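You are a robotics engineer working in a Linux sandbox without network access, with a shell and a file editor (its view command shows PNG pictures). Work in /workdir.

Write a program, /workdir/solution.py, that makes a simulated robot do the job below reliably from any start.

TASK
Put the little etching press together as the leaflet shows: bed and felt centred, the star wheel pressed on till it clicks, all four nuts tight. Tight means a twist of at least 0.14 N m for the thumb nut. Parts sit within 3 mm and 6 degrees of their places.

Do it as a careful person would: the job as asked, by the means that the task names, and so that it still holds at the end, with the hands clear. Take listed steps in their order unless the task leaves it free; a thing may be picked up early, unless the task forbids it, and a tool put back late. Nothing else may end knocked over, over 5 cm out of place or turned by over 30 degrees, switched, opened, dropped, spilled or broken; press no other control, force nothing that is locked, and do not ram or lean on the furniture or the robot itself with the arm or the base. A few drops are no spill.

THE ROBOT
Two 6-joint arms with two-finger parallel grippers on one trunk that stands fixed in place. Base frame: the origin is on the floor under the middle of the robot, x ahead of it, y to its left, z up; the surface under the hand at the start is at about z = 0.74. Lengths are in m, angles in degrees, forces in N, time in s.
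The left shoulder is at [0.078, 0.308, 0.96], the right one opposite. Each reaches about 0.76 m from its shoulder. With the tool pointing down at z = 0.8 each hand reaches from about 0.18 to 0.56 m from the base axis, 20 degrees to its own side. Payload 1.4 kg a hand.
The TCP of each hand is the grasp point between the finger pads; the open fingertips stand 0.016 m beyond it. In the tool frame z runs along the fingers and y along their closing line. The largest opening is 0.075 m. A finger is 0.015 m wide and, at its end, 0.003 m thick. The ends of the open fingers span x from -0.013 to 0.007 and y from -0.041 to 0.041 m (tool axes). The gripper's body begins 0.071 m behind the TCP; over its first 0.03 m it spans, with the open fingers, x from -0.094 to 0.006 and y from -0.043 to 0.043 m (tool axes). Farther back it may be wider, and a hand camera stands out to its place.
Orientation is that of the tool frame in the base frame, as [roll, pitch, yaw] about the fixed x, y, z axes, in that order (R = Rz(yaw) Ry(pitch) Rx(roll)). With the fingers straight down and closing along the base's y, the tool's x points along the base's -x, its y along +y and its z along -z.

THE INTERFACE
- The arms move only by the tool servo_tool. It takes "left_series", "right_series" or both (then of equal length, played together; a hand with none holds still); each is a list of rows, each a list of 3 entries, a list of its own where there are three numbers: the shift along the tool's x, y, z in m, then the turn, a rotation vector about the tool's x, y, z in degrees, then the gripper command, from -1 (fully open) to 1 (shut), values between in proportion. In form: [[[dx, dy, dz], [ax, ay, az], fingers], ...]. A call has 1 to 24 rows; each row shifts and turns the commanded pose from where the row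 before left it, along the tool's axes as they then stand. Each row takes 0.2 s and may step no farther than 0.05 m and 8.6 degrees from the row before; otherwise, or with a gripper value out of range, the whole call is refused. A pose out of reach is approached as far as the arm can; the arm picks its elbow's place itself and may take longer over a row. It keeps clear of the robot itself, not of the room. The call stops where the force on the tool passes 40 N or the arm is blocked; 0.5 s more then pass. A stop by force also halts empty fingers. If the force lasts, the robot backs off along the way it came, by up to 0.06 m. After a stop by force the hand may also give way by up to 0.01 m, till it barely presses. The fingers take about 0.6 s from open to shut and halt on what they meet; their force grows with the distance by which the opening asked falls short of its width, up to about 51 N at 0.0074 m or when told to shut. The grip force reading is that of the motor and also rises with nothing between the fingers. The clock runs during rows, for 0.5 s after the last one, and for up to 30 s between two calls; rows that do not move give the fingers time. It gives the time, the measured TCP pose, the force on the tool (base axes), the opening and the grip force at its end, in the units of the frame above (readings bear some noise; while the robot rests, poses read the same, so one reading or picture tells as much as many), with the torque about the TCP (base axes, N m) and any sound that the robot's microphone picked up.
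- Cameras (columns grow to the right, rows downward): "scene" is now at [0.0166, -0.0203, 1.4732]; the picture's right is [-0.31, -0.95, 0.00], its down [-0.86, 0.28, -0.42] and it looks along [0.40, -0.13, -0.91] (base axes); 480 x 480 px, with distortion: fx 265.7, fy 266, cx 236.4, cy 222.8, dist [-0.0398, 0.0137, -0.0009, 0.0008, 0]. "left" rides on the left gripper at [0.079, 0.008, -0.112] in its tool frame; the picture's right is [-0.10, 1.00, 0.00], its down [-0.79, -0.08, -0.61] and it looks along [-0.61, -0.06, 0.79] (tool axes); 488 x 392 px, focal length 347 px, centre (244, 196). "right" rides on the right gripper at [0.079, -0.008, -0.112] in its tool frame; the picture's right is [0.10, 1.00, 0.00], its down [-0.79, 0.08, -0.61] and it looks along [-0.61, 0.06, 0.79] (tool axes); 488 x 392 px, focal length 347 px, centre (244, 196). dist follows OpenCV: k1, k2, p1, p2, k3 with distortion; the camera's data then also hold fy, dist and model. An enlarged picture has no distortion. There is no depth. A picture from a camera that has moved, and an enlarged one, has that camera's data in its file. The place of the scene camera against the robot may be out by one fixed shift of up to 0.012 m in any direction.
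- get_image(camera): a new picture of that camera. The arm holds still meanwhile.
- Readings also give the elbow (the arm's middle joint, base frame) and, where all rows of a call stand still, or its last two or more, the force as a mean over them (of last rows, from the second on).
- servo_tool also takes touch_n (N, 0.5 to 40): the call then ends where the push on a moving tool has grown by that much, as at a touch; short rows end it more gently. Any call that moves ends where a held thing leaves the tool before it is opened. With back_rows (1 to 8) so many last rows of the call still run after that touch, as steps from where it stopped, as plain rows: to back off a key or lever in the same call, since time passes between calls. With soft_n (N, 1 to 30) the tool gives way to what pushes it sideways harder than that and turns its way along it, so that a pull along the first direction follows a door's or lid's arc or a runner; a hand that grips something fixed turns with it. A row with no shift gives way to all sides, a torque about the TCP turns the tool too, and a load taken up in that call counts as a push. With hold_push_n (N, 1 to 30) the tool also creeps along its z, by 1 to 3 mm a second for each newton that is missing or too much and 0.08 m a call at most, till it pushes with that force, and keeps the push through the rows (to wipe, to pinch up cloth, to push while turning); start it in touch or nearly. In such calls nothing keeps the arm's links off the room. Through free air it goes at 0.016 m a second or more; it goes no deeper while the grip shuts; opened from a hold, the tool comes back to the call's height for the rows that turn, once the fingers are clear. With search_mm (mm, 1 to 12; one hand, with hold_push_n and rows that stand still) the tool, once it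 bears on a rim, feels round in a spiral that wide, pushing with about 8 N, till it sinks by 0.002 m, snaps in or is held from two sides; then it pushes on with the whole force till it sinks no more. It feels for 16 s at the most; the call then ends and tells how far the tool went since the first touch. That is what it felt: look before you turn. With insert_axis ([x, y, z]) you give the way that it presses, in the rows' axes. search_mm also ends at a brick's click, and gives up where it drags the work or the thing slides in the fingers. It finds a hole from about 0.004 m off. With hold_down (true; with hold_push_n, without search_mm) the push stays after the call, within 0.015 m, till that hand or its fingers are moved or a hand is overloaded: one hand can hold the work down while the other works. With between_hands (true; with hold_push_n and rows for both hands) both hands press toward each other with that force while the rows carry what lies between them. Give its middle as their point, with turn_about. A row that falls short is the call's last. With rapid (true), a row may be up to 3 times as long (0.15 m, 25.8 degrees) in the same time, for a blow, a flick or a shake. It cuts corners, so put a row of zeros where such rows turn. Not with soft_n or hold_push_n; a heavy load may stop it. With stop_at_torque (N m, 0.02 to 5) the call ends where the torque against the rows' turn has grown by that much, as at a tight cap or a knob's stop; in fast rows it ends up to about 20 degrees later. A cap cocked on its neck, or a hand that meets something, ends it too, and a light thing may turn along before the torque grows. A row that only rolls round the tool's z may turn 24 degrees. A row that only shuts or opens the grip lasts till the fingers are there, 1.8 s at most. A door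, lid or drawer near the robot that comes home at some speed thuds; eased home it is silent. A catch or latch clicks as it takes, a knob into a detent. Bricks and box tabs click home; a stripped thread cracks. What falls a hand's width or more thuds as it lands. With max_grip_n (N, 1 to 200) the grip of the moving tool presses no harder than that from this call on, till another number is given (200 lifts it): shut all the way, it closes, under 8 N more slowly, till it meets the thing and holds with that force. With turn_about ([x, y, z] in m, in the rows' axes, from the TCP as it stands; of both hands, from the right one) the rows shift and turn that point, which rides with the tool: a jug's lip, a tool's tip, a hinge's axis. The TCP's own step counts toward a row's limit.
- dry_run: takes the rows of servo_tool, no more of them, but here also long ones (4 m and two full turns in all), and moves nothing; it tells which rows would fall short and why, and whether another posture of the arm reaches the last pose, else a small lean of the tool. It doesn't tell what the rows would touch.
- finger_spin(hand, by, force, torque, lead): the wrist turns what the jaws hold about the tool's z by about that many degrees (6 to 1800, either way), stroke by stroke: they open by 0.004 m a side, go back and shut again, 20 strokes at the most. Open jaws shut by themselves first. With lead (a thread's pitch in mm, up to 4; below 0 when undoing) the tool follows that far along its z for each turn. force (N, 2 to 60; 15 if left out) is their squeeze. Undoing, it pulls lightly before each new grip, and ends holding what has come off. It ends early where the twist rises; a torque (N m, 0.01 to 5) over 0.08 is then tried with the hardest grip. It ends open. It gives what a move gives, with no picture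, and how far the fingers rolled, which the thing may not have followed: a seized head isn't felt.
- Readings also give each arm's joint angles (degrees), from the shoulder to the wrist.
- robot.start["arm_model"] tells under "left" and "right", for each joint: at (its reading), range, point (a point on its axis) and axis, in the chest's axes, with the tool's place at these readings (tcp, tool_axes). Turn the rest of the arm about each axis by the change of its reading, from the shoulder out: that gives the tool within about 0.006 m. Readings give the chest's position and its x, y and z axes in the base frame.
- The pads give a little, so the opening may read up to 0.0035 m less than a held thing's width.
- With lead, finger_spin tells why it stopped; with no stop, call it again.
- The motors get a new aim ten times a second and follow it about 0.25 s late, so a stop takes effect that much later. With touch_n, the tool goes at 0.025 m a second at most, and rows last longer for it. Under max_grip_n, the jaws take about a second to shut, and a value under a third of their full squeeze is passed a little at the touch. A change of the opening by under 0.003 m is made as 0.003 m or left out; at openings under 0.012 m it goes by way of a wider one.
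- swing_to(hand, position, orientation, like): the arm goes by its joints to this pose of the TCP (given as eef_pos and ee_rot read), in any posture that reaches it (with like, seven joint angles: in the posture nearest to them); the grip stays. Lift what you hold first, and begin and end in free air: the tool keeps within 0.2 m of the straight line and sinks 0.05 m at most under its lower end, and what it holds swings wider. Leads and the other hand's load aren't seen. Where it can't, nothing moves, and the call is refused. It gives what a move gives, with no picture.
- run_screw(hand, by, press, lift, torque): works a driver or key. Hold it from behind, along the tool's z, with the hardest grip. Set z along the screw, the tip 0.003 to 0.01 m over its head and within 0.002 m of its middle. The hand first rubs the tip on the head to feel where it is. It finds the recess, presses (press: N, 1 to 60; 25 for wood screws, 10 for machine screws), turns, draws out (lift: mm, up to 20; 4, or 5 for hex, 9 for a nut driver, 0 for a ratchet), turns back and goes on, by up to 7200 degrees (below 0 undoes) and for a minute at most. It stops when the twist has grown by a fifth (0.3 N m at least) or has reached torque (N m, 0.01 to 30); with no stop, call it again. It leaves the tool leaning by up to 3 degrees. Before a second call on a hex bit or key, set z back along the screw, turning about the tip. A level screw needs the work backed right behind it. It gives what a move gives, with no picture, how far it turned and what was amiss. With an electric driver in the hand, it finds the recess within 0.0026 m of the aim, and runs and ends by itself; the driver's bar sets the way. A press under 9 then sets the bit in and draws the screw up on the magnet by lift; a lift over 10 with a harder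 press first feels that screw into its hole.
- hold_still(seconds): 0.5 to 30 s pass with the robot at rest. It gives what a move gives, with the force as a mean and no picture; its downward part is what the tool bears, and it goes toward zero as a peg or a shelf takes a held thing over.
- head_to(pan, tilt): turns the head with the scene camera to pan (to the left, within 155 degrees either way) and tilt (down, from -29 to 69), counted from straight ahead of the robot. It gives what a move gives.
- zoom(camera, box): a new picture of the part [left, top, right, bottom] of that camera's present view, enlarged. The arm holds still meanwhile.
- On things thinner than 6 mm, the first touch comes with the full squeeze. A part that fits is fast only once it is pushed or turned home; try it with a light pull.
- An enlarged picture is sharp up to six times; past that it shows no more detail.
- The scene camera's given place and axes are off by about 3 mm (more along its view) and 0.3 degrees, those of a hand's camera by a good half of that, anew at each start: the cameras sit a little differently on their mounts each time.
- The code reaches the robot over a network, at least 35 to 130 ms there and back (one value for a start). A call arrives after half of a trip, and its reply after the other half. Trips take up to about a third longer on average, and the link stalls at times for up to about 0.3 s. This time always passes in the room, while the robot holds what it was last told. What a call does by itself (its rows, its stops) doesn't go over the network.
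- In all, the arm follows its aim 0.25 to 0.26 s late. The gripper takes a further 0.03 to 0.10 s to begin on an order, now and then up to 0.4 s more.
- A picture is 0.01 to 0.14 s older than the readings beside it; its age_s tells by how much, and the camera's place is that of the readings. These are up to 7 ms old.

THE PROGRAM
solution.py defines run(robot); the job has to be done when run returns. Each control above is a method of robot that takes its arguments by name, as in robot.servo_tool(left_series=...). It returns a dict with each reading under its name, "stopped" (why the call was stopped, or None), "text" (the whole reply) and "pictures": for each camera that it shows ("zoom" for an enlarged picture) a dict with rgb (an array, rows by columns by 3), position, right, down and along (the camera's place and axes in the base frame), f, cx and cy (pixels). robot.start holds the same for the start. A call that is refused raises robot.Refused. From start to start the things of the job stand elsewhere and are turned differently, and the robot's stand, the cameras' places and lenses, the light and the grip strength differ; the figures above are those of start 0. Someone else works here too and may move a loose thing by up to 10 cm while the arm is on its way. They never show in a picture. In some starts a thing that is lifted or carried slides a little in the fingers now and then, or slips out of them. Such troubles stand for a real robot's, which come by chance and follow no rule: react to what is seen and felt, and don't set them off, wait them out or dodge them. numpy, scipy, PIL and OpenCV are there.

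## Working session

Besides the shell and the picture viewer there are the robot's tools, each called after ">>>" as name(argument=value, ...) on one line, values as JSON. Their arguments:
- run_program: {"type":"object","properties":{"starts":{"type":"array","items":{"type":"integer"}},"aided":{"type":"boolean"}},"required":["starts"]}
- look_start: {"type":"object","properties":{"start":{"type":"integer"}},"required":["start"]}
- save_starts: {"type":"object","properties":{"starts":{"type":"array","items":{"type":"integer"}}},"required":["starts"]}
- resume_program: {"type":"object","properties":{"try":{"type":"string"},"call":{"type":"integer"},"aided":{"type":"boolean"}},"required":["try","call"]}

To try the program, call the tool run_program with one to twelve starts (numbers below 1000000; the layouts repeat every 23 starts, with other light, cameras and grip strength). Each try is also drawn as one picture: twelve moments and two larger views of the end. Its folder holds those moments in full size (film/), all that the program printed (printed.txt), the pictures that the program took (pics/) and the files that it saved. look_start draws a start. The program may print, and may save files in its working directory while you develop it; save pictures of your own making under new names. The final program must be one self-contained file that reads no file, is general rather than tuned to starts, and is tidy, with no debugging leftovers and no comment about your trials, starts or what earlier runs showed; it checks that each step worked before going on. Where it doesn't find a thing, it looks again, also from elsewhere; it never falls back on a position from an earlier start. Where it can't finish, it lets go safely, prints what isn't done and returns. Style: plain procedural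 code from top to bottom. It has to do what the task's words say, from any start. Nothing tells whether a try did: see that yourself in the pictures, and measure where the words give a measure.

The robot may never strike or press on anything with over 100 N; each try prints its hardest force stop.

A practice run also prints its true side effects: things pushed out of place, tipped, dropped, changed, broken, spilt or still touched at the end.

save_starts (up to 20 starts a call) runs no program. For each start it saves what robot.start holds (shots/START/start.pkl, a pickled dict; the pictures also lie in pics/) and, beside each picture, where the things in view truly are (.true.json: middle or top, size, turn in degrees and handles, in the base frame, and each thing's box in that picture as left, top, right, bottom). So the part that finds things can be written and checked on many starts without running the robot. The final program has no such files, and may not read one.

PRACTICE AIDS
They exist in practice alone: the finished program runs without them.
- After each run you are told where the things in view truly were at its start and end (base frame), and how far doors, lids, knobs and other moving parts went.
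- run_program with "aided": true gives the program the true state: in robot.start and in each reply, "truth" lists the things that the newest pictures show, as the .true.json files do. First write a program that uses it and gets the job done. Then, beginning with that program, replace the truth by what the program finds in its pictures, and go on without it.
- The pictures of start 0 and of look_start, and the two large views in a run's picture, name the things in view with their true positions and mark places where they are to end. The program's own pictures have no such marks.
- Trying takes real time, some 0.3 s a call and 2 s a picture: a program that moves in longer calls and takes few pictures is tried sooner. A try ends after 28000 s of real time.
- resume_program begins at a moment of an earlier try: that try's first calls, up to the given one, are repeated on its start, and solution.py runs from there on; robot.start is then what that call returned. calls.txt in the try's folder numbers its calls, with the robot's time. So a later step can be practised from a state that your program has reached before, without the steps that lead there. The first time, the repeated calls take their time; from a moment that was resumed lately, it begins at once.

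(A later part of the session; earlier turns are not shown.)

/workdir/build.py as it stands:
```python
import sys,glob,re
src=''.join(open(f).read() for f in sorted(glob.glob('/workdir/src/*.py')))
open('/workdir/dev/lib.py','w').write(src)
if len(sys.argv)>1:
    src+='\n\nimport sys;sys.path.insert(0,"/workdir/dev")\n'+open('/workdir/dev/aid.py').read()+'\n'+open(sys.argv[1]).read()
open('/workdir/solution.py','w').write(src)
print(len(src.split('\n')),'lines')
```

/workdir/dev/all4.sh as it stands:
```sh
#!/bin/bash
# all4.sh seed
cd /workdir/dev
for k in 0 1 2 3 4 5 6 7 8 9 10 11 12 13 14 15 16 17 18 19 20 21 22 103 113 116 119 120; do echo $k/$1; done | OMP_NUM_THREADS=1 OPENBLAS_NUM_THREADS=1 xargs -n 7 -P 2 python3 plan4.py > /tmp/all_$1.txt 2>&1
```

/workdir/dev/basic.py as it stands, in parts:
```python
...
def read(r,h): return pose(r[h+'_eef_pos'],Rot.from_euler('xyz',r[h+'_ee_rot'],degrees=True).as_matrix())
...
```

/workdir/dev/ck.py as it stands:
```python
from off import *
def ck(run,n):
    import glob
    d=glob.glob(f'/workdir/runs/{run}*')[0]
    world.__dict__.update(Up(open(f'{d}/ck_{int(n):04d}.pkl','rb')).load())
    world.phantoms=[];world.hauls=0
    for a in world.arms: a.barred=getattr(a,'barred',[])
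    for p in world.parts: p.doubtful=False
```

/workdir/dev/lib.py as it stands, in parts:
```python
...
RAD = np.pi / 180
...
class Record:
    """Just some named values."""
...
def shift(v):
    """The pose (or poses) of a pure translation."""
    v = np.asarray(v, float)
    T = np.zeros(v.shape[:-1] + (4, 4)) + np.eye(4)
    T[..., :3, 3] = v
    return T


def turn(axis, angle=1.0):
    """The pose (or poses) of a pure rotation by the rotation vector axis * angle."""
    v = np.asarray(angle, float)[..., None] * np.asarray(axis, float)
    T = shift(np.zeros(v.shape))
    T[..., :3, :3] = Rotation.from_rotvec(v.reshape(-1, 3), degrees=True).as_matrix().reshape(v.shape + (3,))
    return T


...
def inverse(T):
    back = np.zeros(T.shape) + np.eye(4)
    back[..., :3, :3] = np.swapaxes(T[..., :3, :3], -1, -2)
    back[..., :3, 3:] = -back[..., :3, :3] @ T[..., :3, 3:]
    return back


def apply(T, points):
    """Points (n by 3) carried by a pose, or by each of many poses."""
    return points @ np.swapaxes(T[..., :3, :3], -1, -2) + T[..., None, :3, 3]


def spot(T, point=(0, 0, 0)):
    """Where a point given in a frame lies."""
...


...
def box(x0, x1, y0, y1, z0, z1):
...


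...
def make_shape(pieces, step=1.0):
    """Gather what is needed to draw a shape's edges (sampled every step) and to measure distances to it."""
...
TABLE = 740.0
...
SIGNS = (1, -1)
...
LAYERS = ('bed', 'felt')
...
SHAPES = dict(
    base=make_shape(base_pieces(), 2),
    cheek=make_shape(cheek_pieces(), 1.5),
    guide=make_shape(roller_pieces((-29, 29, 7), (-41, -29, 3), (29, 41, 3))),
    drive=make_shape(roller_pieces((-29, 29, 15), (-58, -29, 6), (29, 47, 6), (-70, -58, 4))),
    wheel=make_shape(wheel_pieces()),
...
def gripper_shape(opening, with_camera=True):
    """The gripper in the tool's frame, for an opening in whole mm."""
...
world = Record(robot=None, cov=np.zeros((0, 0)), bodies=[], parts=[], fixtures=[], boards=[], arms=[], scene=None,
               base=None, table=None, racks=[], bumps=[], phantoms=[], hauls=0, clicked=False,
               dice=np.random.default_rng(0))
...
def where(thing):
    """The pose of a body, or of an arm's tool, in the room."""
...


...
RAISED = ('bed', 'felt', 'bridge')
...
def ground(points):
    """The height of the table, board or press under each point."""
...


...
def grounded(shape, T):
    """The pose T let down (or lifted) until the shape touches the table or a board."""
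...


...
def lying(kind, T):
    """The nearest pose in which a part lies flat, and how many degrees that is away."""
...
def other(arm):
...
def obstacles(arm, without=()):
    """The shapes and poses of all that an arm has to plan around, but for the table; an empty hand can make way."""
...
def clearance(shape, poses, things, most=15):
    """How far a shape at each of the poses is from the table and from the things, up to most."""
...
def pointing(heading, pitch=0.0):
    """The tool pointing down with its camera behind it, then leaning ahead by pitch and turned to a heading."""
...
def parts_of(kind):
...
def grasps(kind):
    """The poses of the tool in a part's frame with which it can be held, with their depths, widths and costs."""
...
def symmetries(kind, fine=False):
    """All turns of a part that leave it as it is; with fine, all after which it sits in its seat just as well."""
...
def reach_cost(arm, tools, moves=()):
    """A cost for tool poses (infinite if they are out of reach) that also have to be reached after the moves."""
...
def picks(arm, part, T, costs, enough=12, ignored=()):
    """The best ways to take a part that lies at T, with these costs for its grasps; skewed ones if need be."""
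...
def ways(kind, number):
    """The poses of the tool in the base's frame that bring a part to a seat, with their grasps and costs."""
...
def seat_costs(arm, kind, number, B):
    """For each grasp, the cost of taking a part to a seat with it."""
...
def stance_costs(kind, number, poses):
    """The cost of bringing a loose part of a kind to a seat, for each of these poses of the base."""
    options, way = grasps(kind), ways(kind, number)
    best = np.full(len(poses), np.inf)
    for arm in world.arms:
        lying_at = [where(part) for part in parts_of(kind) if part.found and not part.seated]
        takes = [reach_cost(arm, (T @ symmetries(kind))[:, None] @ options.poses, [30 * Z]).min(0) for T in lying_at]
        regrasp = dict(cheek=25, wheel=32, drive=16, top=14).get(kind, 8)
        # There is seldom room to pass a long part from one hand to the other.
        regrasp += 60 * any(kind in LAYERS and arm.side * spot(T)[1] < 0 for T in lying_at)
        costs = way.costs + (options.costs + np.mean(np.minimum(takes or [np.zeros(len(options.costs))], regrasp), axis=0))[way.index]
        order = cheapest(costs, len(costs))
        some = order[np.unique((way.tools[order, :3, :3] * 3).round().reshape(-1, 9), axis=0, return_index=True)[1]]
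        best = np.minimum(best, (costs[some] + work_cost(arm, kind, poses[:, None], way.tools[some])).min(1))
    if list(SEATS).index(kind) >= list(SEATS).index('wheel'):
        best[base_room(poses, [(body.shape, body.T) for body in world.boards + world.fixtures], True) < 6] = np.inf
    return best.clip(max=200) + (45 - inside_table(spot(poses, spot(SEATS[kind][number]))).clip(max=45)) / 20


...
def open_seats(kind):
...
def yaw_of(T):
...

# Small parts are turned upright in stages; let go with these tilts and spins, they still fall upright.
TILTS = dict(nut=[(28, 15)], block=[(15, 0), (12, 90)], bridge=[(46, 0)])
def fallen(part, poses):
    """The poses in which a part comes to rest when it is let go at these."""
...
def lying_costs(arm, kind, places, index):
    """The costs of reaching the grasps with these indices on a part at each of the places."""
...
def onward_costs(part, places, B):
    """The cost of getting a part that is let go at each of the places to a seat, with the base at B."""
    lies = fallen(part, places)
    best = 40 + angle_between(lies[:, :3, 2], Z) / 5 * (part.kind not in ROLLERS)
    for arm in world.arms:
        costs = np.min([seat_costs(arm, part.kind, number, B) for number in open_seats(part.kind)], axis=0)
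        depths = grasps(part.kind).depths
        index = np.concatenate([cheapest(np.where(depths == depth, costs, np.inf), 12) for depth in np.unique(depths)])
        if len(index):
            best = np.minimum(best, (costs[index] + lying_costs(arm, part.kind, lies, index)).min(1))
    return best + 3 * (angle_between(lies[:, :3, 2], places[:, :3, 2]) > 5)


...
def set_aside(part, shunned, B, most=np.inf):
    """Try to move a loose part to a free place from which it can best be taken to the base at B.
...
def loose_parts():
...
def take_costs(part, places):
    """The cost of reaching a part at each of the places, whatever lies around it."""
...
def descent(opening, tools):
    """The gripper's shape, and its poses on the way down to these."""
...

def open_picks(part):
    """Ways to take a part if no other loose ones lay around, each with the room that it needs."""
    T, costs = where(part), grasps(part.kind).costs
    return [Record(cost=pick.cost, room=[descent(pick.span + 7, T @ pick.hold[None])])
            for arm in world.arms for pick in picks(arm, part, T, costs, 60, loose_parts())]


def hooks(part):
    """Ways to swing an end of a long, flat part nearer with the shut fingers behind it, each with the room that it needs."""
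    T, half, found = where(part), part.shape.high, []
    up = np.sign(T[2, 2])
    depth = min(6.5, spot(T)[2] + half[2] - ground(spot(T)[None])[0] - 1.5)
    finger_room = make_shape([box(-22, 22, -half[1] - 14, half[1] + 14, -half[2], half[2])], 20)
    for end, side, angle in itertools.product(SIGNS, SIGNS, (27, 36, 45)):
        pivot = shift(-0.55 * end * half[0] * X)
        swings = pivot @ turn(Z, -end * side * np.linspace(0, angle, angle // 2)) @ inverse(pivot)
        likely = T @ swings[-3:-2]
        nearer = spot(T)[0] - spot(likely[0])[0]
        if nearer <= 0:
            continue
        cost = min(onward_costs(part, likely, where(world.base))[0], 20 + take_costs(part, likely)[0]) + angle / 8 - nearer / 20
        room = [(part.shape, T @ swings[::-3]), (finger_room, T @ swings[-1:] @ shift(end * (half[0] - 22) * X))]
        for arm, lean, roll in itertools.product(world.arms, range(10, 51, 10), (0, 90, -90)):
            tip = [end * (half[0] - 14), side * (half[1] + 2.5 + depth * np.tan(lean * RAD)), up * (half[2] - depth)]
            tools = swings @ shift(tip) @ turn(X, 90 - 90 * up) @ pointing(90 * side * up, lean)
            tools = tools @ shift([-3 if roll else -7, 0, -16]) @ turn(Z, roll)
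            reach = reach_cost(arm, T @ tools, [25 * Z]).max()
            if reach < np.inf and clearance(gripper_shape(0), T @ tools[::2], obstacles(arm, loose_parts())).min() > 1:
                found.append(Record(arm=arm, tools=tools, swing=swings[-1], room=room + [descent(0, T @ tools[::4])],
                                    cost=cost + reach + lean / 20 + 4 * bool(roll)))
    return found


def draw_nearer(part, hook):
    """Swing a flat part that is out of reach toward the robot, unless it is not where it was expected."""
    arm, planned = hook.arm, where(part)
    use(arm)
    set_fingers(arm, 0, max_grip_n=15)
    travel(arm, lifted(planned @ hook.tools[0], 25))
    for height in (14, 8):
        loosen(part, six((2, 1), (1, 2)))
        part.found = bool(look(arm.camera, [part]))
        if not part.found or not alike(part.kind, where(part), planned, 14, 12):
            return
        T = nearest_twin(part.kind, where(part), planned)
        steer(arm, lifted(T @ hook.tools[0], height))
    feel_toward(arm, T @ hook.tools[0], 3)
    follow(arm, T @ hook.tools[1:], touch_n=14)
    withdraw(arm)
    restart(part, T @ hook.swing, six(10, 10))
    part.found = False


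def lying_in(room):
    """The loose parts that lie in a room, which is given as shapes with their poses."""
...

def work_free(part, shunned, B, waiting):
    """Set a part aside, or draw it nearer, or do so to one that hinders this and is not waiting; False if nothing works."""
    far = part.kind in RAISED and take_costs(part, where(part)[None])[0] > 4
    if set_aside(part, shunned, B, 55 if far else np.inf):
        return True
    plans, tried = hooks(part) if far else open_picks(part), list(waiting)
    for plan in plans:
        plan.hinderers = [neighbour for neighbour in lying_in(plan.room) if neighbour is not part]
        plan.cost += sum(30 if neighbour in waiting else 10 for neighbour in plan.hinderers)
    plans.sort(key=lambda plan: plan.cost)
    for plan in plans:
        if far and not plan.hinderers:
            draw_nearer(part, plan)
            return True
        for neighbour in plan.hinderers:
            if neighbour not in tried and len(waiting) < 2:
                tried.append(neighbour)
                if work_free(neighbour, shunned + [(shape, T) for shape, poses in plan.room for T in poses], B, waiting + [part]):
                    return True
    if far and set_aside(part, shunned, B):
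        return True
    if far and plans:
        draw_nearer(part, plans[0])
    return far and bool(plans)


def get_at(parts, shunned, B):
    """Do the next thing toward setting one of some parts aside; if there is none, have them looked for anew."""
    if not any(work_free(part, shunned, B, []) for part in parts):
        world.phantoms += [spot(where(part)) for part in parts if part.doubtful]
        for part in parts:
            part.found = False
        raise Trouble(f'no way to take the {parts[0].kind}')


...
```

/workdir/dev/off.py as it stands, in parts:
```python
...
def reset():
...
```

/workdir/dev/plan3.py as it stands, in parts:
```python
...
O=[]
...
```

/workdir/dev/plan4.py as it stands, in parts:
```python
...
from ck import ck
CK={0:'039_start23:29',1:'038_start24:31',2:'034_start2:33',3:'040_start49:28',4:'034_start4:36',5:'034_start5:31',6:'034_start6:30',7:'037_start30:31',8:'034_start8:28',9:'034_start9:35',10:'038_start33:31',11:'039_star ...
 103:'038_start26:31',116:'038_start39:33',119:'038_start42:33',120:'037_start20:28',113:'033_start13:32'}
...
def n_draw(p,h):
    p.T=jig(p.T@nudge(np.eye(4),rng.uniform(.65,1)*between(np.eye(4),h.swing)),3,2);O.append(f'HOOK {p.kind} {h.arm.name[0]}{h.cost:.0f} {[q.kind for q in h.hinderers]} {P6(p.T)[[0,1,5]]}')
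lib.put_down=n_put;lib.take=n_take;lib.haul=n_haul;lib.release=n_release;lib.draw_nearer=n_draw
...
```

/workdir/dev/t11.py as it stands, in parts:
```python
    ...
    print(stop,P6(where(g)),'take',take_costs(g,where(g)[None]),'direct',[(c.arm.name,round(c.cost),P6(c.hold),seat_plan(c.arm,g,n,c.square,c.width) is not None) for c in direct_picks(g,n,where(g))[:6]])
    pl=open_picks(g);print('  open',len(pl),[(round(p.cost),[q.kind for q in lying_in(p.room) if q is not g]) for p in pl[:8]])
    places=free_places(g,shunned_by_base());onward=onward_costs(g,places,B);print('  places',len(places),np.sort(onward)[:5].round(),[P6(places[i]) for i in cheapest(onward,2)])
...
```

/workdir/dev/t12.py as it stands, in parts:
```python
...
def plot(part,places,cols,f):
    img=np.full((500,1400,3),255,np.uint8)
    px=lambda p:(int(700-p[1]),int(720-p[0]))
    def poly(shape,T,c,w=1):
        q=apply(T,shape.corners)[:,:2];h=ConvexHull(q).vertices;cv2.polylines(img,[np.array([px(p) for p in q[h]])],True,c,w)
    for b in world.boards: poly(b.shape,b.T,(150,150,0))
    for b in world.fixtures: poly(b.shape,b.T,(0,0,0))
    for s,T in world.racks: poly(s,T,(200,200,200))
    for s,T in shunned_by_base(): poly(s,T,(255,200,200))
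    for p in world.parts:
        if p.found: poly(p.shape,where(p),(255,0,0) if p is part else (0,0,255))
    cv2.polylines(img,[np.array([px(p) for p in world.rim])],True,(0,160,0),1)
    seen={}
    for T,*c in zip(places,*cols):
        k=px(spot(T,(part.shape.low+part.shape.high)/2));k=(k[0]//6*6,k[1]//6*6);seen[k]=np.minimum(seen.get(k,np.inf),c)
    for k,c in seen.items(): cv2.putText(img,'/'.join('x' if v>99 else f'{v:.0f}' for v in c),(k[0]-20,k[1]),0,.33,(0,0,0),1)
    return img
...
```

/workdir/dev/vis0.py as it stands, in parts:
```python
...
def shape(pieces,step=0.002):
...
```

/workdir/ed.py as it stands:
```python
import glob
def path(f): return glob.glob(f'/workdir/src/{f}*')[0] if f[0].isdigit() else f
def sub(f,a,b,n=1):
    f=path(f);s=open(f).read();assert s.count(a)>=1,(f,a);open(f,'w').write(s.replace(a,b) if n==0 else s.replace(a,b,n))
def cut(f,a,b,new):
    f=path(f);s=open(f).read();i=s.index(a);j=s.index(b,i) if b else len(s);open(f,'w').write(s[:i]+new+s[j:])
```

View /tmp/a.png

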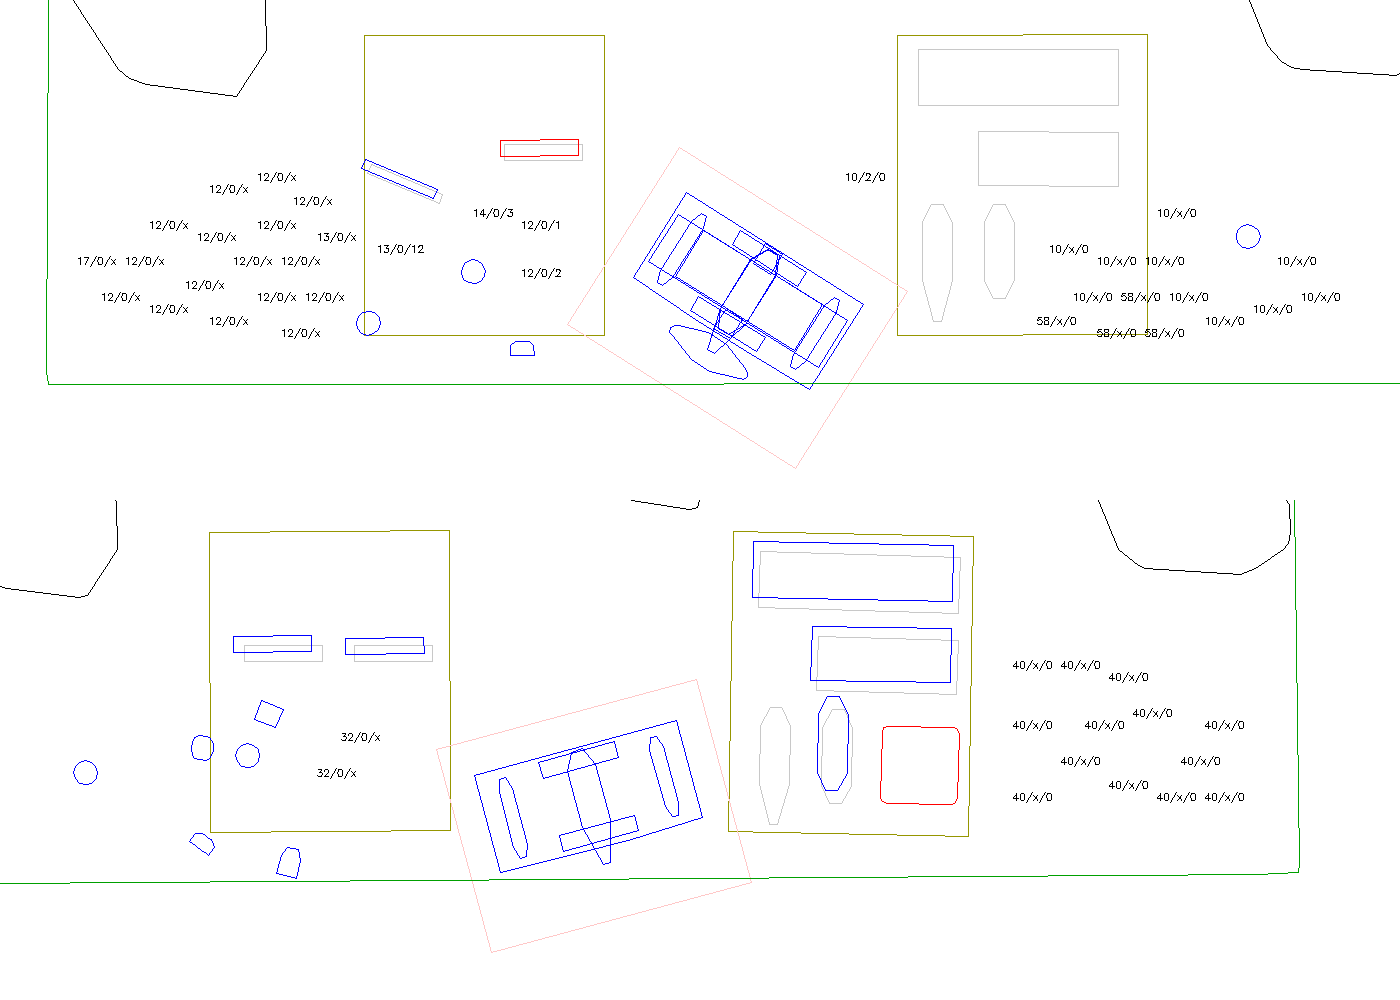

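```bash
cd /workdir && ls runs/040_start62/ | head -50; python3 - <<'E'
import cv2,numpy as np,glob
a=cv2.imread('shots/16/pics/000_left.png');b=cv2.imread('shots/16/pics/000_scene.png')
a=cv2.resize(a[250:392,100:300],None,fx=4,fy=4,interpolation=cv2.INTER_CUBIC)
fs=sorted(glob.glob('runs/040_start62/v_012[0-9]*'));print(fs)
ims=[a]+[cv2.resize(cv2.imread(f),(707,568)) for f in fs[:1]]
cv2.imwrite('/tmp/a.png',np.hstack(ims))
E
```

```text
calls.txt
ck_0029.pkl
ck_0085.pkl
ck_0116.pkl
ck_0130.pkl
ck_0155.pkl
ck_0175.pkl
ck_0186.pkl
ck_0194.pkl
ck_0213.pkl
ck_0244.pkl
ck_0281.pkl
ck_0325.pkl
ck_0386.pkl
ck_0397.pkl
ck_0413.pkl
ck_0437.pkl
ck_0448.pkl
ck_0463.pkl
ck_0475.pkl
ck_0479.pkl
ck_0481.pkl
ck_0483.pkl
ck_0485.pkl
ck_0487.pkl
ck_0489.pkl
film
film.png
pics
printed.txt
solution.py
v_0036_left_base.jpg
v_0039_left_base.jpg
v_0051_left_base.jpg
v_0052_scene_base.jpg
v_0056_left_cheek.jpg
v_0059_left_cheek.jpg
v_0064_left_cheek.jpg
v_0067_left_cheek.jpg
v_0069_left_cheek.jpg
v_0070_scene_cheek.jpg
v_0072_left_cheek.jpg
v_0073_scene_cheek.jpg
v_0079_left_cheek.jpg
v_0080_scene_cheek.jpg
v_0084_left_cheek.jpg
v_0085_scene_cheek.jpg
v_0088_left_cheek.jpg
v_0091_left_cheek.jpg
v_0096_left_cheek.jpg
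['runs/040_start62/v_0120_left_bridge.jpg', 'runs/040_start62/v_0123_left_bridge.jpg', 'runs/040_start62/v_0129_left_bridge.jpg']
```

View /tmp/a.png

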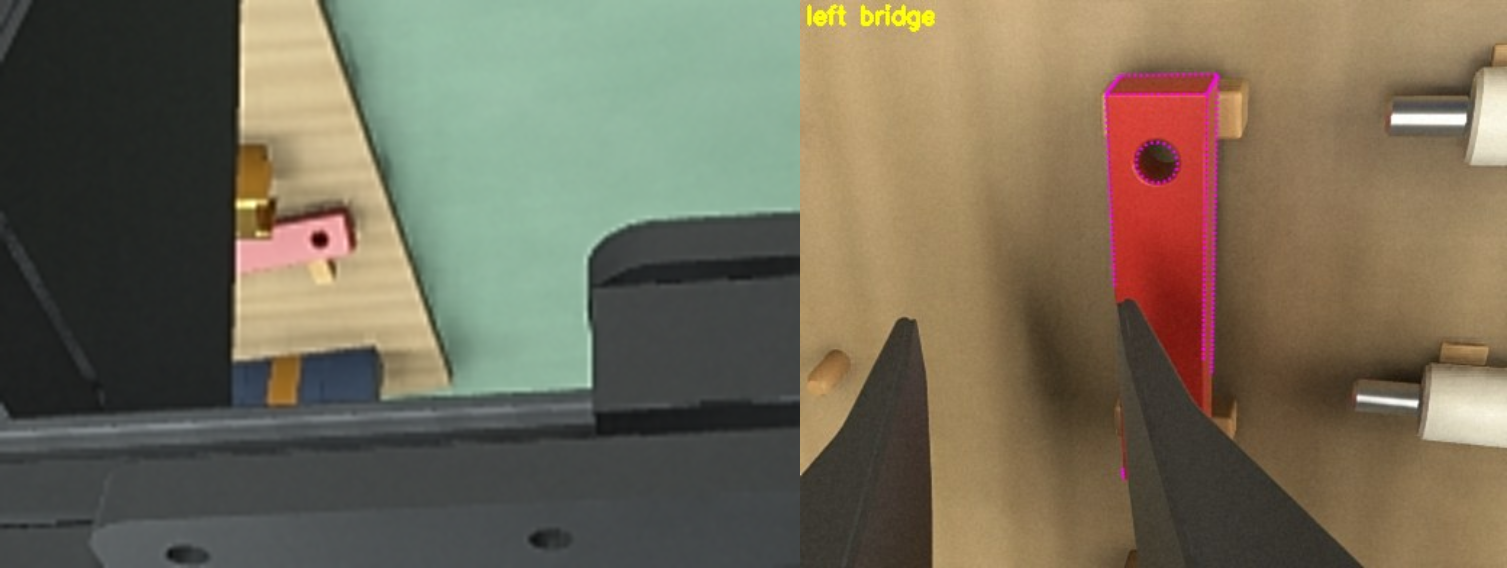

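```bash
cd /workdir && grep -n "RAISED\|RACKED" src/*.py | head; cat > /tmp/e1.py <<'E'
from ed import *
cut('75','def hooks(part):','def draw_nearer','''def hooks(part):
    """Ways to swing an end of a long, flat part nearer with the shut fingers behind it, each with the room that it needs."""
    T, found = where(part), []
    level = inverse(T) @ shift(spot(T)) @ turn(Z, yaw_of(T))
    half = apply(inverse(level), part.shape.corners).max(0)
    depth = min(6.5 + 2 * (half[2] - part.shape.high[2]), spot(T)[2] + half[2] - ground(spot(T)[None])[0] - 1.5)
    finger_room = make_shape([box(-22, 22, -half[1] - 14, half[1] + 14, -half[2], half[2])], 20)
    for end, side, angle in itertools.product(SIGNS, SIGNS, (27, 36, 45)):
        pivot = shift(-0.55 * end * half[0] * X)
        path = level @ pivot @ turn(Z, -end * side * np.linspace(0, angle, angle // 2)) @ inverse(pivot)
        swings = path @ inverse(level)
        likely = T @ swings[-3:-2]
        nearer = spot(T)[0] - spot(likely[0])[0]
        if nearer <= 0:
            continue
        cost = min(onward_costs(part, likely, where(world.base))[0], 20 + take_costs(part, likely)[0]) + angle / 8 - nearer / 20
        room = [(part.shape, T @ swings[::-3]), (finger_room, T @ path[-1:] @ shift(end * (half[0] - 22) * X))]
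        for arm, lean, roll in itertools.product(world.arms, range(10, 51, 10), (0, 90, -90)):
            tip = [end * (half[0] - 14), side * (half[1] + 2.5 + min(depth, 6.5) * np.tan(lean * RAD)), half[2] - depth]
            tools = path @ shift(tip) @ pointing(90 * side, lean) @ shift([-3 if roll else -7, 0, -16]) @ turn(Z, roll)
            reach = reach_cost(arm, T @ tools, [25 * Z]).max()
            if reach < np.inf and clearance(gripper_shape(0), T @ tools[::2], obstacles(arm, loose_parts())).min() > 1:
                found.append(Record(arm=arm, tools=tools, swing=swings[-1], room=room + [descent(0, T @ tools[::4])],
                                    cost=cost + reach + lean / 20 + 4 * bool(roll)))
    return found


''')
sub('72',"""        costs = np.min([seat_costs(arm, part.kind, number, B) for number in open_seats(part.kind)], axis=0)
""","""        costs = seat_costs(arm, part.kind, open_seats(part.kind)[0], B)
""")
sub('72',"""        # There is seldom room to pass a long part from one hand to the other.
        regrasp += 60 * any(kind in LAYERS and arm.side * spot(T)[1] < 0 for T in lying_at)
""","""        # There is seldom room to pass a large part from one hand to the other.
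        regrasp += (60 if SHAPES[kind].radius > 45 else 8) * any(arm.side * spot(T)[1] < 0 for T in lying_at)
""")
E
python3 /tmp/e1.py; python3 build.py dev/x_go.py; cd dev; python3 -c "
from lib import *
print({k:round(s.radius) for k,s in SHAPES.items()})"; sed -i "s/4:'034_start4:36'/4:'034_start4:36'/" plan4.py; python3 - <<'E'
import re
s=open('/workdir/dev/plan4.py').read()
s=s.replace("    lost=[","    for p in world.parts:\n        if p.kind=='cheek' and spot(where(p))[2]>800: p.T=shift([0,110,0])@[q for q in parts_of('cheek') if q is not p][0].T\n    lost=[")
open('/workdir/dev/plan4.py','w').write(s)
E
cat > show4.sh <<'E'
grep -v '^$' $1 | sed 's/  */ /g; s/\[ /[/g; s/\. / /g; s/\.\]/]/g' | python3 -c "
import sys,re
for l in sorted(sys.stdin,key=lambda l:int(l.split('/')[0]) if l[0].isdigit() else -1):
    P=l.strip().split(' | ');o=[]
    for p in P:
        m=re.match(r'\w+:[lr](\d+)>(\d+)',p)
        if m and int(m[1])<22 and p is not P[-1]: continue
        o.append(re.sub(r'PUT\[.*\]','P',p))
    print(' '.join(o)[:330])
"
E
chmod +x show4.sh; timeout 570 ./all4.sh 1; ./show4.sh /tmp/all_1.txt
```

```text
src/55_find.py:19:RAISED = ('bed', 'felt', 'bridge')
src/55_find.py:20:RACKED = RAISED + ('drive', 'top')
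src/55_find.py:213:            raised_by = SLEEPER / 2 * (part.kind in RAISED and over_board(T))
src/55_find.py:232:    raised_by = SLEEPER / 2 * (part.kind in RAISED and over_board(T))
src/65_survey.py:42:    world.racks = [(part.shape, where(part)) for part in world.parts if part.found and part.kind in RACKED]
src/75_skills.py:146:    racked = part.kind in RACKED and spot(where(part))[2] > spot(rest)[2] + 5 and over_board(rest)
src/75_skills.py:264:    far = part.kind in RAISED and take_costs(part, where(part)[None])[0] > 4
3418 lines
{'base': 158, 'cheek': 119, 'guide': 41, 'drive': 70, 'wheel': 54, 'bed': 104, 'felt': 75, 'top': 47, 'block': 21, 'bridge': 40, 'nut': 14}
0/1 [375 -155 -4] nut:r7 P MOVE[344 -70 0] J98 nut:l9>3d6 41s
1/1 [467 -126 -164] nut:r6 P MOVE[362 -70 -165] J110 nut:l6>3d6 14s
2/1 [558 6 55] nut:l9 P MOVE[452 50 15] J104 felt:r34 P HOOK bed r24 [] [625 -264 65] nut:l9>3d6 14s
3/1 [513 107 -76] nut:l9 P MOVE[422 110 -75] J127 wheel:r33 P wheel:l23>13 felt:r34 P HOOK bed r24 [] [630 -150 70] block:l6 P nut:l11 P nut:l4>2d6 24s
4/1 [583 67 -132] nut:l9 P MOVE[422 70 -105] J104 wheel:r25>15 felt:r35 P HOOK bed r24 [] [631 -194 51] nut:l5>3d6 13s
5/1 [477 -119 30] MOVE[356 -60 15] J88 nut:r12 P nut:r4>2d6 13s
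6/1 [538 -68 -85] nut:r7 P MOVE[422 -50 -105] J145 wheel:r33>23 felt:r35 P HOOK bed r24 [] [619 -331 128] nut:l10>3d6 16s
7/1 [501 -118 96] nut:r9 P MOVE[398 -40 -0] J124 block:l13 P block:l8 P nut:l8>3d6 50s
8/1 [532 -74 -10] nut:r9 P MOVE[422 -30 -105] J137 wheel:r32>22 felt:r35 P HOOK bed r24 [] [604 -293 55] nut:l5>2d6 14s
9/1 [562 17 89] PULL[543 63 89] PULL[526 21 91] nut:l9 P MOVE[470 60 15] J118 felt:r35 P HOOK bed r24 [] [637 -228 65] nut:r17>4d6 20s
10/1 [538 -54 -102] nut:r10 P MOVE[446 -30 -75] MOVE[446 -30 -75] J169 wheel:r41 P wheel:r41 P wheel:r41 P wheel:r41 P wheel:r41 P wheel:r41 P wheel:r41 P wheel:r41 P wheel:r41 P wheel:r41 P TROUBLE no headway with the wheel 21s
11/1 [542 42 73] nut:l7 P MOVE[446 100 15] MOVE[446 100 15] J98 felt:r34 P HOOK bed r23 [] [620 -216 68] bridge:l25 P nut:l5>2d6 16s
12/1 [467 -112 -142] MOVE[368 -70 -165] J108 drive:r25>23d38 nut:r12 P nut:l8>3d6 15s
13/1 [530 -53 -79] nut:l9 P MOVE[404 -10 -15] J98 bridge:l29 P nut:l6>3d6 17s
14/1 [571 -59 -155] nut:r7 P MOVE[422 -40 -105] J137 wheel:r31>21 felt:r34 P HOOK bed r24 [] [615 -314 120] nut:l6>3d6 46s
15/1 [585 -8 -170] PULL[498 14 -170] nut:l12 P MOVE[464 50 -75] J131 felt:r34 P HOOK bed r22 [] [631 -228 59] nut:l17 P nut:l5>3d6 20s
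16/1 [551 49 7] PULL[508 24 7] J174 guide:l30>16 HOOK felt r26 [] [605 -286 58] felt:r36 P HOOK bed r31 [] [679 -258 53] HOOK bridge l24 [] [607 332 113] HOOK bridge l24 [] [600 324 132] HOOK bridge l23 [] [595 318 150] HOOK bridge l24 [] [590 309 169] TROUBLE no way to take the bridge 21s
17/1 [490 -169 -0] MOVE[404 -30 -0] J111 felt:r16 P HOOK bed r23 [] [589 -375 108] nut:l20 P nut:r7>3d6 17s
18/1 [534 87 -179] nut:l7 P PULL[451 121 -179] MOVE[440 70 -105] J102 felt:r34 P HOOK bed r23 [] [620 -207 66] nut:l5>2d6 16s
19/1 [517 108 -102] nut:l7 P MOVE[428 130 -105] J107 wheel:r25>15 felt:r39 P HOOK bed r24 [] [621 -131 61] nut:l4>2d6 11s
20/1 [529 -64 -128] MOVE[446 -40 -105] J129 nut:r13 P felt:r35 P HOOK bed r24 [] [625 -336 123] nut:l15 P nut:l8>3d6 18s
21/1 [509 -56 -99] nut:r7 P MOVE[416 -20 -165] J129 drive:r32>20d38 felt:r34 P HOOK bed r22 [] [593 -329 113] bridge:l23 P nut:l8>3d6 48s
22/1 [409 -155 6] nut:l9 P MOVE[404 -30 -0] J101 felt:r34 P HOOK bed r24 [] [582 -366 113] nut:l8>3d6 13s
103/1 [511 107 -75] nut:l9 P MOVE[422 110 -75] J128 wheel:r41 P wheel:r41 P wheel:r41 P wheel:r41 P wheel:r41 P wheel:r41 P wheel:r41 P wheel:r41 P wheel:r41 P wheel:r41 P TROUBLE no headway with the wheel 18s
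113/1 [534 -56 -80] nut:l7 P MOVE[410 0 15] J94 bed:r37 P nut:l8>3d6 13s
116/1 [552 46 7] PULL[509 21 7] J179 guide:l40>24d3 HOOK felt r26 [] [612 -291 67] felt:r36 P HOOK bed r31 [] [682 -265 49] TROUBLE no way to take the bridge 13s
119/1 [514 104 -102] nut:l8 P MOVE[422 120 -75] J103 wheel:l40 P wheel:l23>13 felt:r38 P HOOK bed r24 [] [614 -138 69] nut:l4>2d6 12s
120/1 [530 -62 -128] nut:r7 P MOVE[422 -40 -105] MOVE[422 -40 -105] J145 wheel:r25>15 felt:r34 P HOOK bed r24 [] [625 -328 122] nut:r14 P nut:r5>3d6 19s
```

```bash
cd /workdir && cat > /tmp/e1.py <<'E'
from ed import *
cut('75','def open_picks(part):','def hooks(part)','''def open_picks(part, B):
    """Ways to take a part, best straight to its seat, if no other loose ones lay around; each with the room that it needs."""
    T, found = where(part), []
    for arm in world.arms:
        for costs in (seat_costs(arm, part.kind, open_seats(part.kind)[0], B), NO_WAY + grasps(part.kind).costs):
            found += picks(arm, part, T, costs, 60, loose_parts())
    return [Record(cost=pick.cost, room=[descent(pick.span + 7, T @ pick.hold[None])]) for pick in found]


''')
cut('75','def work_free(','def get_at','''def work_free(part, shunned, B, waiting):
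    """Set a part aside, or draw it nearer, or do so to one that hinders this and is not waiting; False if nothing works."""
    far = part.kind in RAISED and take_costs(part, where(part)[None])[0] > 4
    if set_aside(part, shunned, B, 55 if far else NO_WAY):
        return True
    plans, tried = hooks(part) if far else open_picks(part, B), list(waiting)
    for plan in plans:
        plan.hinderers = [neighbour for neighbour in lying_in(plan.room) if neighbour is not part]
        plan.cost += sum(30 if neighbour in waiting else 10 for neighbour in plan.hinderers)
    plans.sort(key=lambda plan: plan.cost)
    for plan in itertools.takewhile(lambda plan: plan.hinderers, plans):
        for neighbour in plan.hinderers:
            if neighbour not in tried and len(waiting) < 2:
                tried.append(neighbour)
                if work_free(neighbour, shunned + [(shape, T) for shape, poses in plan.room for T in poses], B, waiting + [part]):
                    return True
    free = [plan for plan in plans if far and not plan.hinderers]
    if not free and set_aside(part, shunned, B):
        return True
    if far and plans:
        draw_nearer(part, (free or plans)[0])
    return far and bool(plans)


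''')
sub('72',"best = 40 + angle_between","best = NO_WAY + angle_between")
sub('72',"""# Small parts are turned upright in stages;""","""# The cost of a place from which no way leads straight to a seat.
NO_WAY = 70

# Small parts are turned upright in stages;""")
sub('72',"""    options, way = grasps(kind), ways(kind, number)
    best = np.full(len(poses), np.inf)
    for arm in world.arms:
        lying_at = [where(part) for part in parts_of(kind) if part.found and not part.seated]
        takes = [reach_cost(arm, (T @ symmetries(kind))[:, None] @ options.poses, [30 * Z]).min(0) for T in lying_at]
        regrasp = dict(cheek=25, wheel=32, drive=16, top=14).get(kind, 8)
        # There is seldom room to pass a large part from one hand to the other.
        regrasp += (60 if SHAPES[kind].radius > 45 else 8) * any(arm.side * spot(T)[1] < 0 for T in lying_at)
        costs = way.costs + (options.costs + np.mean(np.minimum(takes or [np.zeros(len(options.costs))], regrasp), axis=0))[way.index]
""","""    options, way = grasps(kind), ways(kind, number)
    best, every = np.full(len(poses), np.inf), np.arange(len(options.costs))
    lying_at = np.array([where(part) for part in parts_of(kind) if part.found and not part.seated])
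    for arm in world.arms:
        takes = np.zeros(len(every))
        if len(lying_at):
            handy = grounded(SHAPES[kind], shift([420, 400 * arm.side, TABLE]) @ turn(Z, np.arange(0, 360, 30)))
            regrasp = dict(cheek=25, wheel=20, drive=16, top=14).get(kind, 8) + lying_costs(arm, kind, handy, every).min(0)
            # There is seldom room to pass a large part from one hand to the other.
            regrasp += (60 if SHAPES[kind].radius > 45 else 8) * any(arm.side * spot(lying_at)[:, 1] < 0)
            takes = np.minimum(lying_costs(arm, kind, lying_at, every), regrasp).mean(0)
        costs = way.costs + (options.costs + takes)[way.index]
""")
sub('dev/plan4.py',"O.append(f'HOOK {p.kind}","p.T=lying(p.kind,fallen(p,p.T))[0] if p.kind=='bridge' else p.T;O.append(f'HOOK {p.kind}")
E
python3 /tmp/e1.py; python3 build.py dev/x_go.py; grep -n "def grounded" -A12 src/55*.py;  grep -n "def ground(" -A10 src/55*.py; cd dev;  timeout 570 ./all4.sh 1; ./show4.sh /tmp/all_1.txt
```

```text
3424 lines
102:def grounded(shape, T):
103-    """The pose T let down (or lifted) until the shape touches the table or a board."""
104-    points = apply(T, shape.probes)
105-    return shift(-(points[..., 2] - ground(points)).min(-1)[..., None] * Z) @ T
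106-
107-
108-def silhouette(solids, T, view, low=(0, 0), size=None, scale=1.0):
109-    """The mask of convex solids at T in a view, or in a scaled cut of it."""
110-    mask = np.zeros((view.size if size is None else size)[::-1], np.uint8)
111-    M = inverse(where(view.camera)) @ T
112-    for corners in solids:
113-        uv = ((pixels(view, apply(M, corners)) - low) * scale - 0.5).clip(-4000, 8000)
114-        cv2.fillConvexPoly(mask, cv2.convexHull((uv * 8).astype(np.int32)), 1, shift=3)
79:def ground(points):
80-    """The height of the table, board or press under each point."""
81-    heights = np.full(points.shape[:-1], TABLE)
82-    for half, T, height in floors():
83-        heights[(np.abs(apply(inverse(T), points)[..., :2]) < half).all(-1) & (points[..., 2] > height - 20)] = height
84-    return heights
85-
86-
87-def over_board(T):
88-    """Whether a pose lies over a board, where there may be sleepers or chocks under a part."""
89-    return any((np.abs(spot(inverse(where(board)) @ T)[:2]) < board.shape.high[:2] + 25).all() for board in world.boards)
0/1 [375 -155 -4] nut:r7 P MOVE[344 -70 0] J128 nut:l9>3d6 48s
1/1 [467 -126 -164] MOVE[404 -90 -60] nut:l8 P MOVE[362 -30 -15] J109 nut:l5>2d6 20s
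2/1 [558 6 55] nut:l9 P MOVE[452 50 15] J141 felt:r34 P HOOK bed r24 [] [625 -264 65] nut:l9>3d6 22s
3/1 [513 107 -76] nut:l9 P MOVE[452 110 -75] J171 felt:r34 P HOOK bed r26 [] [630 -150 70] block:l6 P nut:l12 P nut:l5>3d6 29s
4/1 [583 67 -132] nut:l11 P MOVE[452 70 -75] J153 wheel:r29>27 felt:r33 P HOOK bed r22 [] [638 -199 60] nut:l5>2d6 21s
5/1 [477 -119 30] MOVE[356 -60 15] J114 nut:r12 P nut:r4>2d6 20s
6/1 [538 -68 -85] nut:l9 P MOVE[452 -50 -105] J180 felt:r35 P HOOK bed r24 [] [613 -337 122] bridge:l27 P nut:l10>3d6 25s
7/1 [501 -118 96] nut:r9 P MOVE[398 -40 -0] J166 block:l13 P block:l8 P nut:l8>3d6 53s
8/1 [532 -74 -10] nut:r12 P MOVE[482 -10 0] MOVE[458 10 15] J161 felt:r35 P HOOK bed r24 [] [606 -289 60] nut:l11>4d6 21s
9/1 [562 17 89] PULL[543 63 89] PULL[526 21 91] nut:l9 P MOVE[470 60 15] J148 felt:r35 P HOOK bed r24 [] [637 -228 65] nut:r17>4d6 31s
10/1 [538 -54 -102] MOVE[434 -50 -120] J191 nut:r7 P felt:r35 P HOOK bed r24 [] [617 -332 124] bridge:l27 P bridge:l26 P bridge:l25 P nut:r15 P nut:r6>4d6 29s
11/1 [542 42 73] nut:l7 P MOVE[446 100 15] MOVE[446 100 15] J130 felt:r34 P HOOK bed r23 [] [620 -216 68] bridge:l25 P nut:l5>2d6 25s
12/1 [467 -112 -142] MOVE[368 -90 -165] J142 nut:l8>3d6 14s
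13/1 [530 -53 -79] nut:l9 P MOVE[404 -10 -15] J148 bridge:l29 P nut:l6>3d6 20s
14/1 [571 -59 -155] MOVE[440 -40 -120] J184 nut:r7 P felt:r34 P HOOK bed r24 [] [615 -314 120] bridge:l27 P bridge:l26 P nut:l8>3d6 51s
15/1 [585 -8 -170] PULL[498 14 -170] nut:l12 P MOVE[464 50 -75] J173 felt:r34 P HOOK bed r22 [] [631 -228 59] nut:l17 P nut:l5>3d6 34s
16/1 [551 49 7] PULL[508 24 7] J225 guide:l30>16 HOOK felt r26 [] [605 -286 58] felt:r36 P HOOK bed r31 [] [679 -258 53] HOOK bridge l24 [] [607 332 119] nut:l18 P nut:l11>4d6 26s
17/1 [490 -169 -0] MOVE[404 -30 -0] J146 felt:r16 P HOOK bed r23 [] [589 -375 108] nut:l20 P nut:r7>3d6 23s
18/1 [534 87 -179] nut:l7 P PULL[451 121 -179] MOVE[410 70 -105] J140 wheel:r25>16 felt:r34 P HOOK bed r23 [] [620 -207 66] nut:l4>2d6 26s
19/1 [517 108 -102] nut:l9 P MOVE[458 130 -105] J149 felt:r39 P HOOK bed r24 [] [621 -131 61] nut:l5>3d6 20s
20/1 [529 -64 -128] MOVE[446 -40 -105] J166 nut:r13 P felt:r35 P HOOK bed r24 [] [625 -336 123] nut:l15 P nut:l8>3d6 23s
21/1 [509 -56 -99] nut:r7 P MOVE[416 -20 -150] J175 felt:r34 P HOOK bed r22 [] [593 -329 113] bridge:l21 P nut:l7>4d6 56s
22/1 [409 -155 6] nut:l9 P MOVE[410 -50 15] J136 felt:r34 P HOOK bed r23 [] [582 -366 113] nut:l11>4d6 27s
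103/1 [511 107 -75] MOVE[440 110 -120] J180 nut:l11 P felt:r35 P HOOK bed r24 [] [626 -143 67] block:l6 P nut:l12 P nut:l5>2d6 28s
113/1 [534 -56 -80] nut:l7 P MOVE[410 0 15] J127 bed:r37 P nut:l8>3d6 22s
116/1 [552 46 7] PULL[509 21 7] MOVE[512 30 30] J207 HOOK felt r26 [] [613 -294 68] felt:r36 P HOOK bed r31 [] [682 -264 57] TROUBLE no way to take the bridge 23s
119/1 [514 104 -102] nut:l7 P MOVE[458 160 -165] MOVE[458 160 -165] MOVE[458 160 -165] J152 felt:r37 P HOOK bed r24 [] [621 -140 68] nut:l5>2d6 25s
120/1 [530 -62 -128] MOVE[452 -40 -105] J180 nut:r11 P felt:r34 P HOOK bed r24 [] [626 -328 122] nut:r20 P nut:r8>3d6 23s
```

```bash
cd /workdir/dev && sed -i 's/open_picks(g)/open_picks(g,B)/' t11.py && python3 t11.py 116 1 bridge 1 2>&1 | sed 's/  */ /g; s/\[ /[/g; s/\. / /g; s/\.\]/]/g; s/array//g' | cut -c1-400; cat > t13.py <<'E'
from plan4 import *
from ck import ck
reset();ck('900_start116',0)
part=[p for p in loose_parts() if p.kind=='bridge'][0];T=where(part);print(T.round(2))
level = inverse(T) @ shift(spot(T)) @ turn(Z, yaw_of(T));half = apply(inverse(level), part.shape.corners).max(0)
depth = min(6.5 + 2 * (half[2] - part.shape.high[2]), spot(T)[2] + half[2] - ground(spot(T)[None])[0] - 1.5);print(half,depth)
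arm=world.arms[0]
for end,side,angle in itertools.product(SIGNS,SIGNS,(27,)):
    pivot = shift(-0.55 * end * half[0] * X)
    path = level @ pivot @ turn(Z, -end * side * np.linspace(0, angle, angle // 2)) @ inverse(pivot)
    if spot(T@path[-1])[0]>spot(T)[0]: continue
    for lean,roll in itertools.product(range(10,51,10),(0,90,-90)):
        tip = [end * (half[0] - 14), side * (half[1] + 2.5 + min(depth, 6.5) * np.tan(lean * RAD)), half[2] - depth]
        tools = path @ shift(tip) @ pointing(90 * side, lean) @ shift([-3 if roll else -7, 0, -16]) @ turn(Z, roll)
        print(end,side,lean,roll,reach_cost(arm, T @ tools, [25 * Z]).max().round(1),clearance(gripper_shape(0), T @ tools[::2], obstacles(arm, loose_parts())).min().round(1))
E
python3 t13.py
```

```text
PULL[509 21 7] | MOVE[512 30 30] | cheek:l4>2 | cheek:l14>6 | guide:l16>3 | guide:l8>0 | drive:r18>16d38 | wheel:r10>8 | HOOK felt r26 [] [613 -294 68] | felt:r36 | PUT[480 -476 -90] | HOOK bed r31 [] [682 -264 57] | bed:r16>2 | felt:r20>4d4 | top:r5>3d5 | block:l2>2d2 | block:l7>4 | bridge:l21>5
[0 t56] checkpoint 
base [515 36 744 0 0 26]
 bridge [612 332 757 -29 -34 91]
 nut [471 294 756 0 0 23]
 nut [471 177 756 0 0 1]
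 nut [435 225 750 16 -26 3]
 nut [429 339 752 62 -72 -53]
1 left 31 [11 12 12 12 13 13 13 13]
1 right 20 [8 10 11 11 11 11 11 11]
bridge [612 332 757 -29 -34 91] take [inf] direct []
 open 0 []
 places 656 [14 14 14 14 14] [([528., -452., 745., -0., -0., -150]), ([528., -452., 745., -0., -0., -120])]
 detour 0 []
 hooks []
[[ -0.1   -0.77  -0.63 611.54]
 [  0.99  -0.07  -0.08 331.77]
 [  0.02  -0.64   0.77 757.01]
 [  0.     0.     0.     1.  ]]
[39.14  9.35  9.59] 15.676989875596195
1 -1 10 0 inf 1.0
1 -1 10 90 inf 1.0
1 -1 10 -90 9.2 1.0
1 -1 20 0 14.1 1.0
1 -1 20 90 0.3 1.0
1 -1 20 -90 11.0 1.0
1 -1 30 0 0.7 1.0
1 -1 30 90 0.7 1.0
1 -1 30 -90 10.3 1.0
1 -1 40 0 1.3 1.0
1 -1 40 90 1.3 1.0
1 -1 40 -90 7.2 1.0
1 -1 50 0 2.0 1.0
1 -1 50 90 2.0 1.0
1 -1 50 -90 4.5 1.0
-1 -1 10 0 inf 1.0
-1 -1 10 90 inf 1.0
-1 -1 10 -90 8.3 1.0
-1 -1 20 0 inf 1.0
-1 -1 20 90 1.6 1.0
-1 -1 20 -90 0.3 1.0
-1 -1 30 0 0.7 1.0
-1 -1 30 90 1.9 1.0
-1 -1 30 -90 0.7 1.0
-1 -1 40 0 1.3 1.0
-1 -1 40 90 2.1 1.0
-1 -1 40 -90 1.3 1.0
-1 -1 50 0 2.0 1.0
-1 -1 50 90 2.4 1.0
-1 -1 50 -90 2.0 1.0
```

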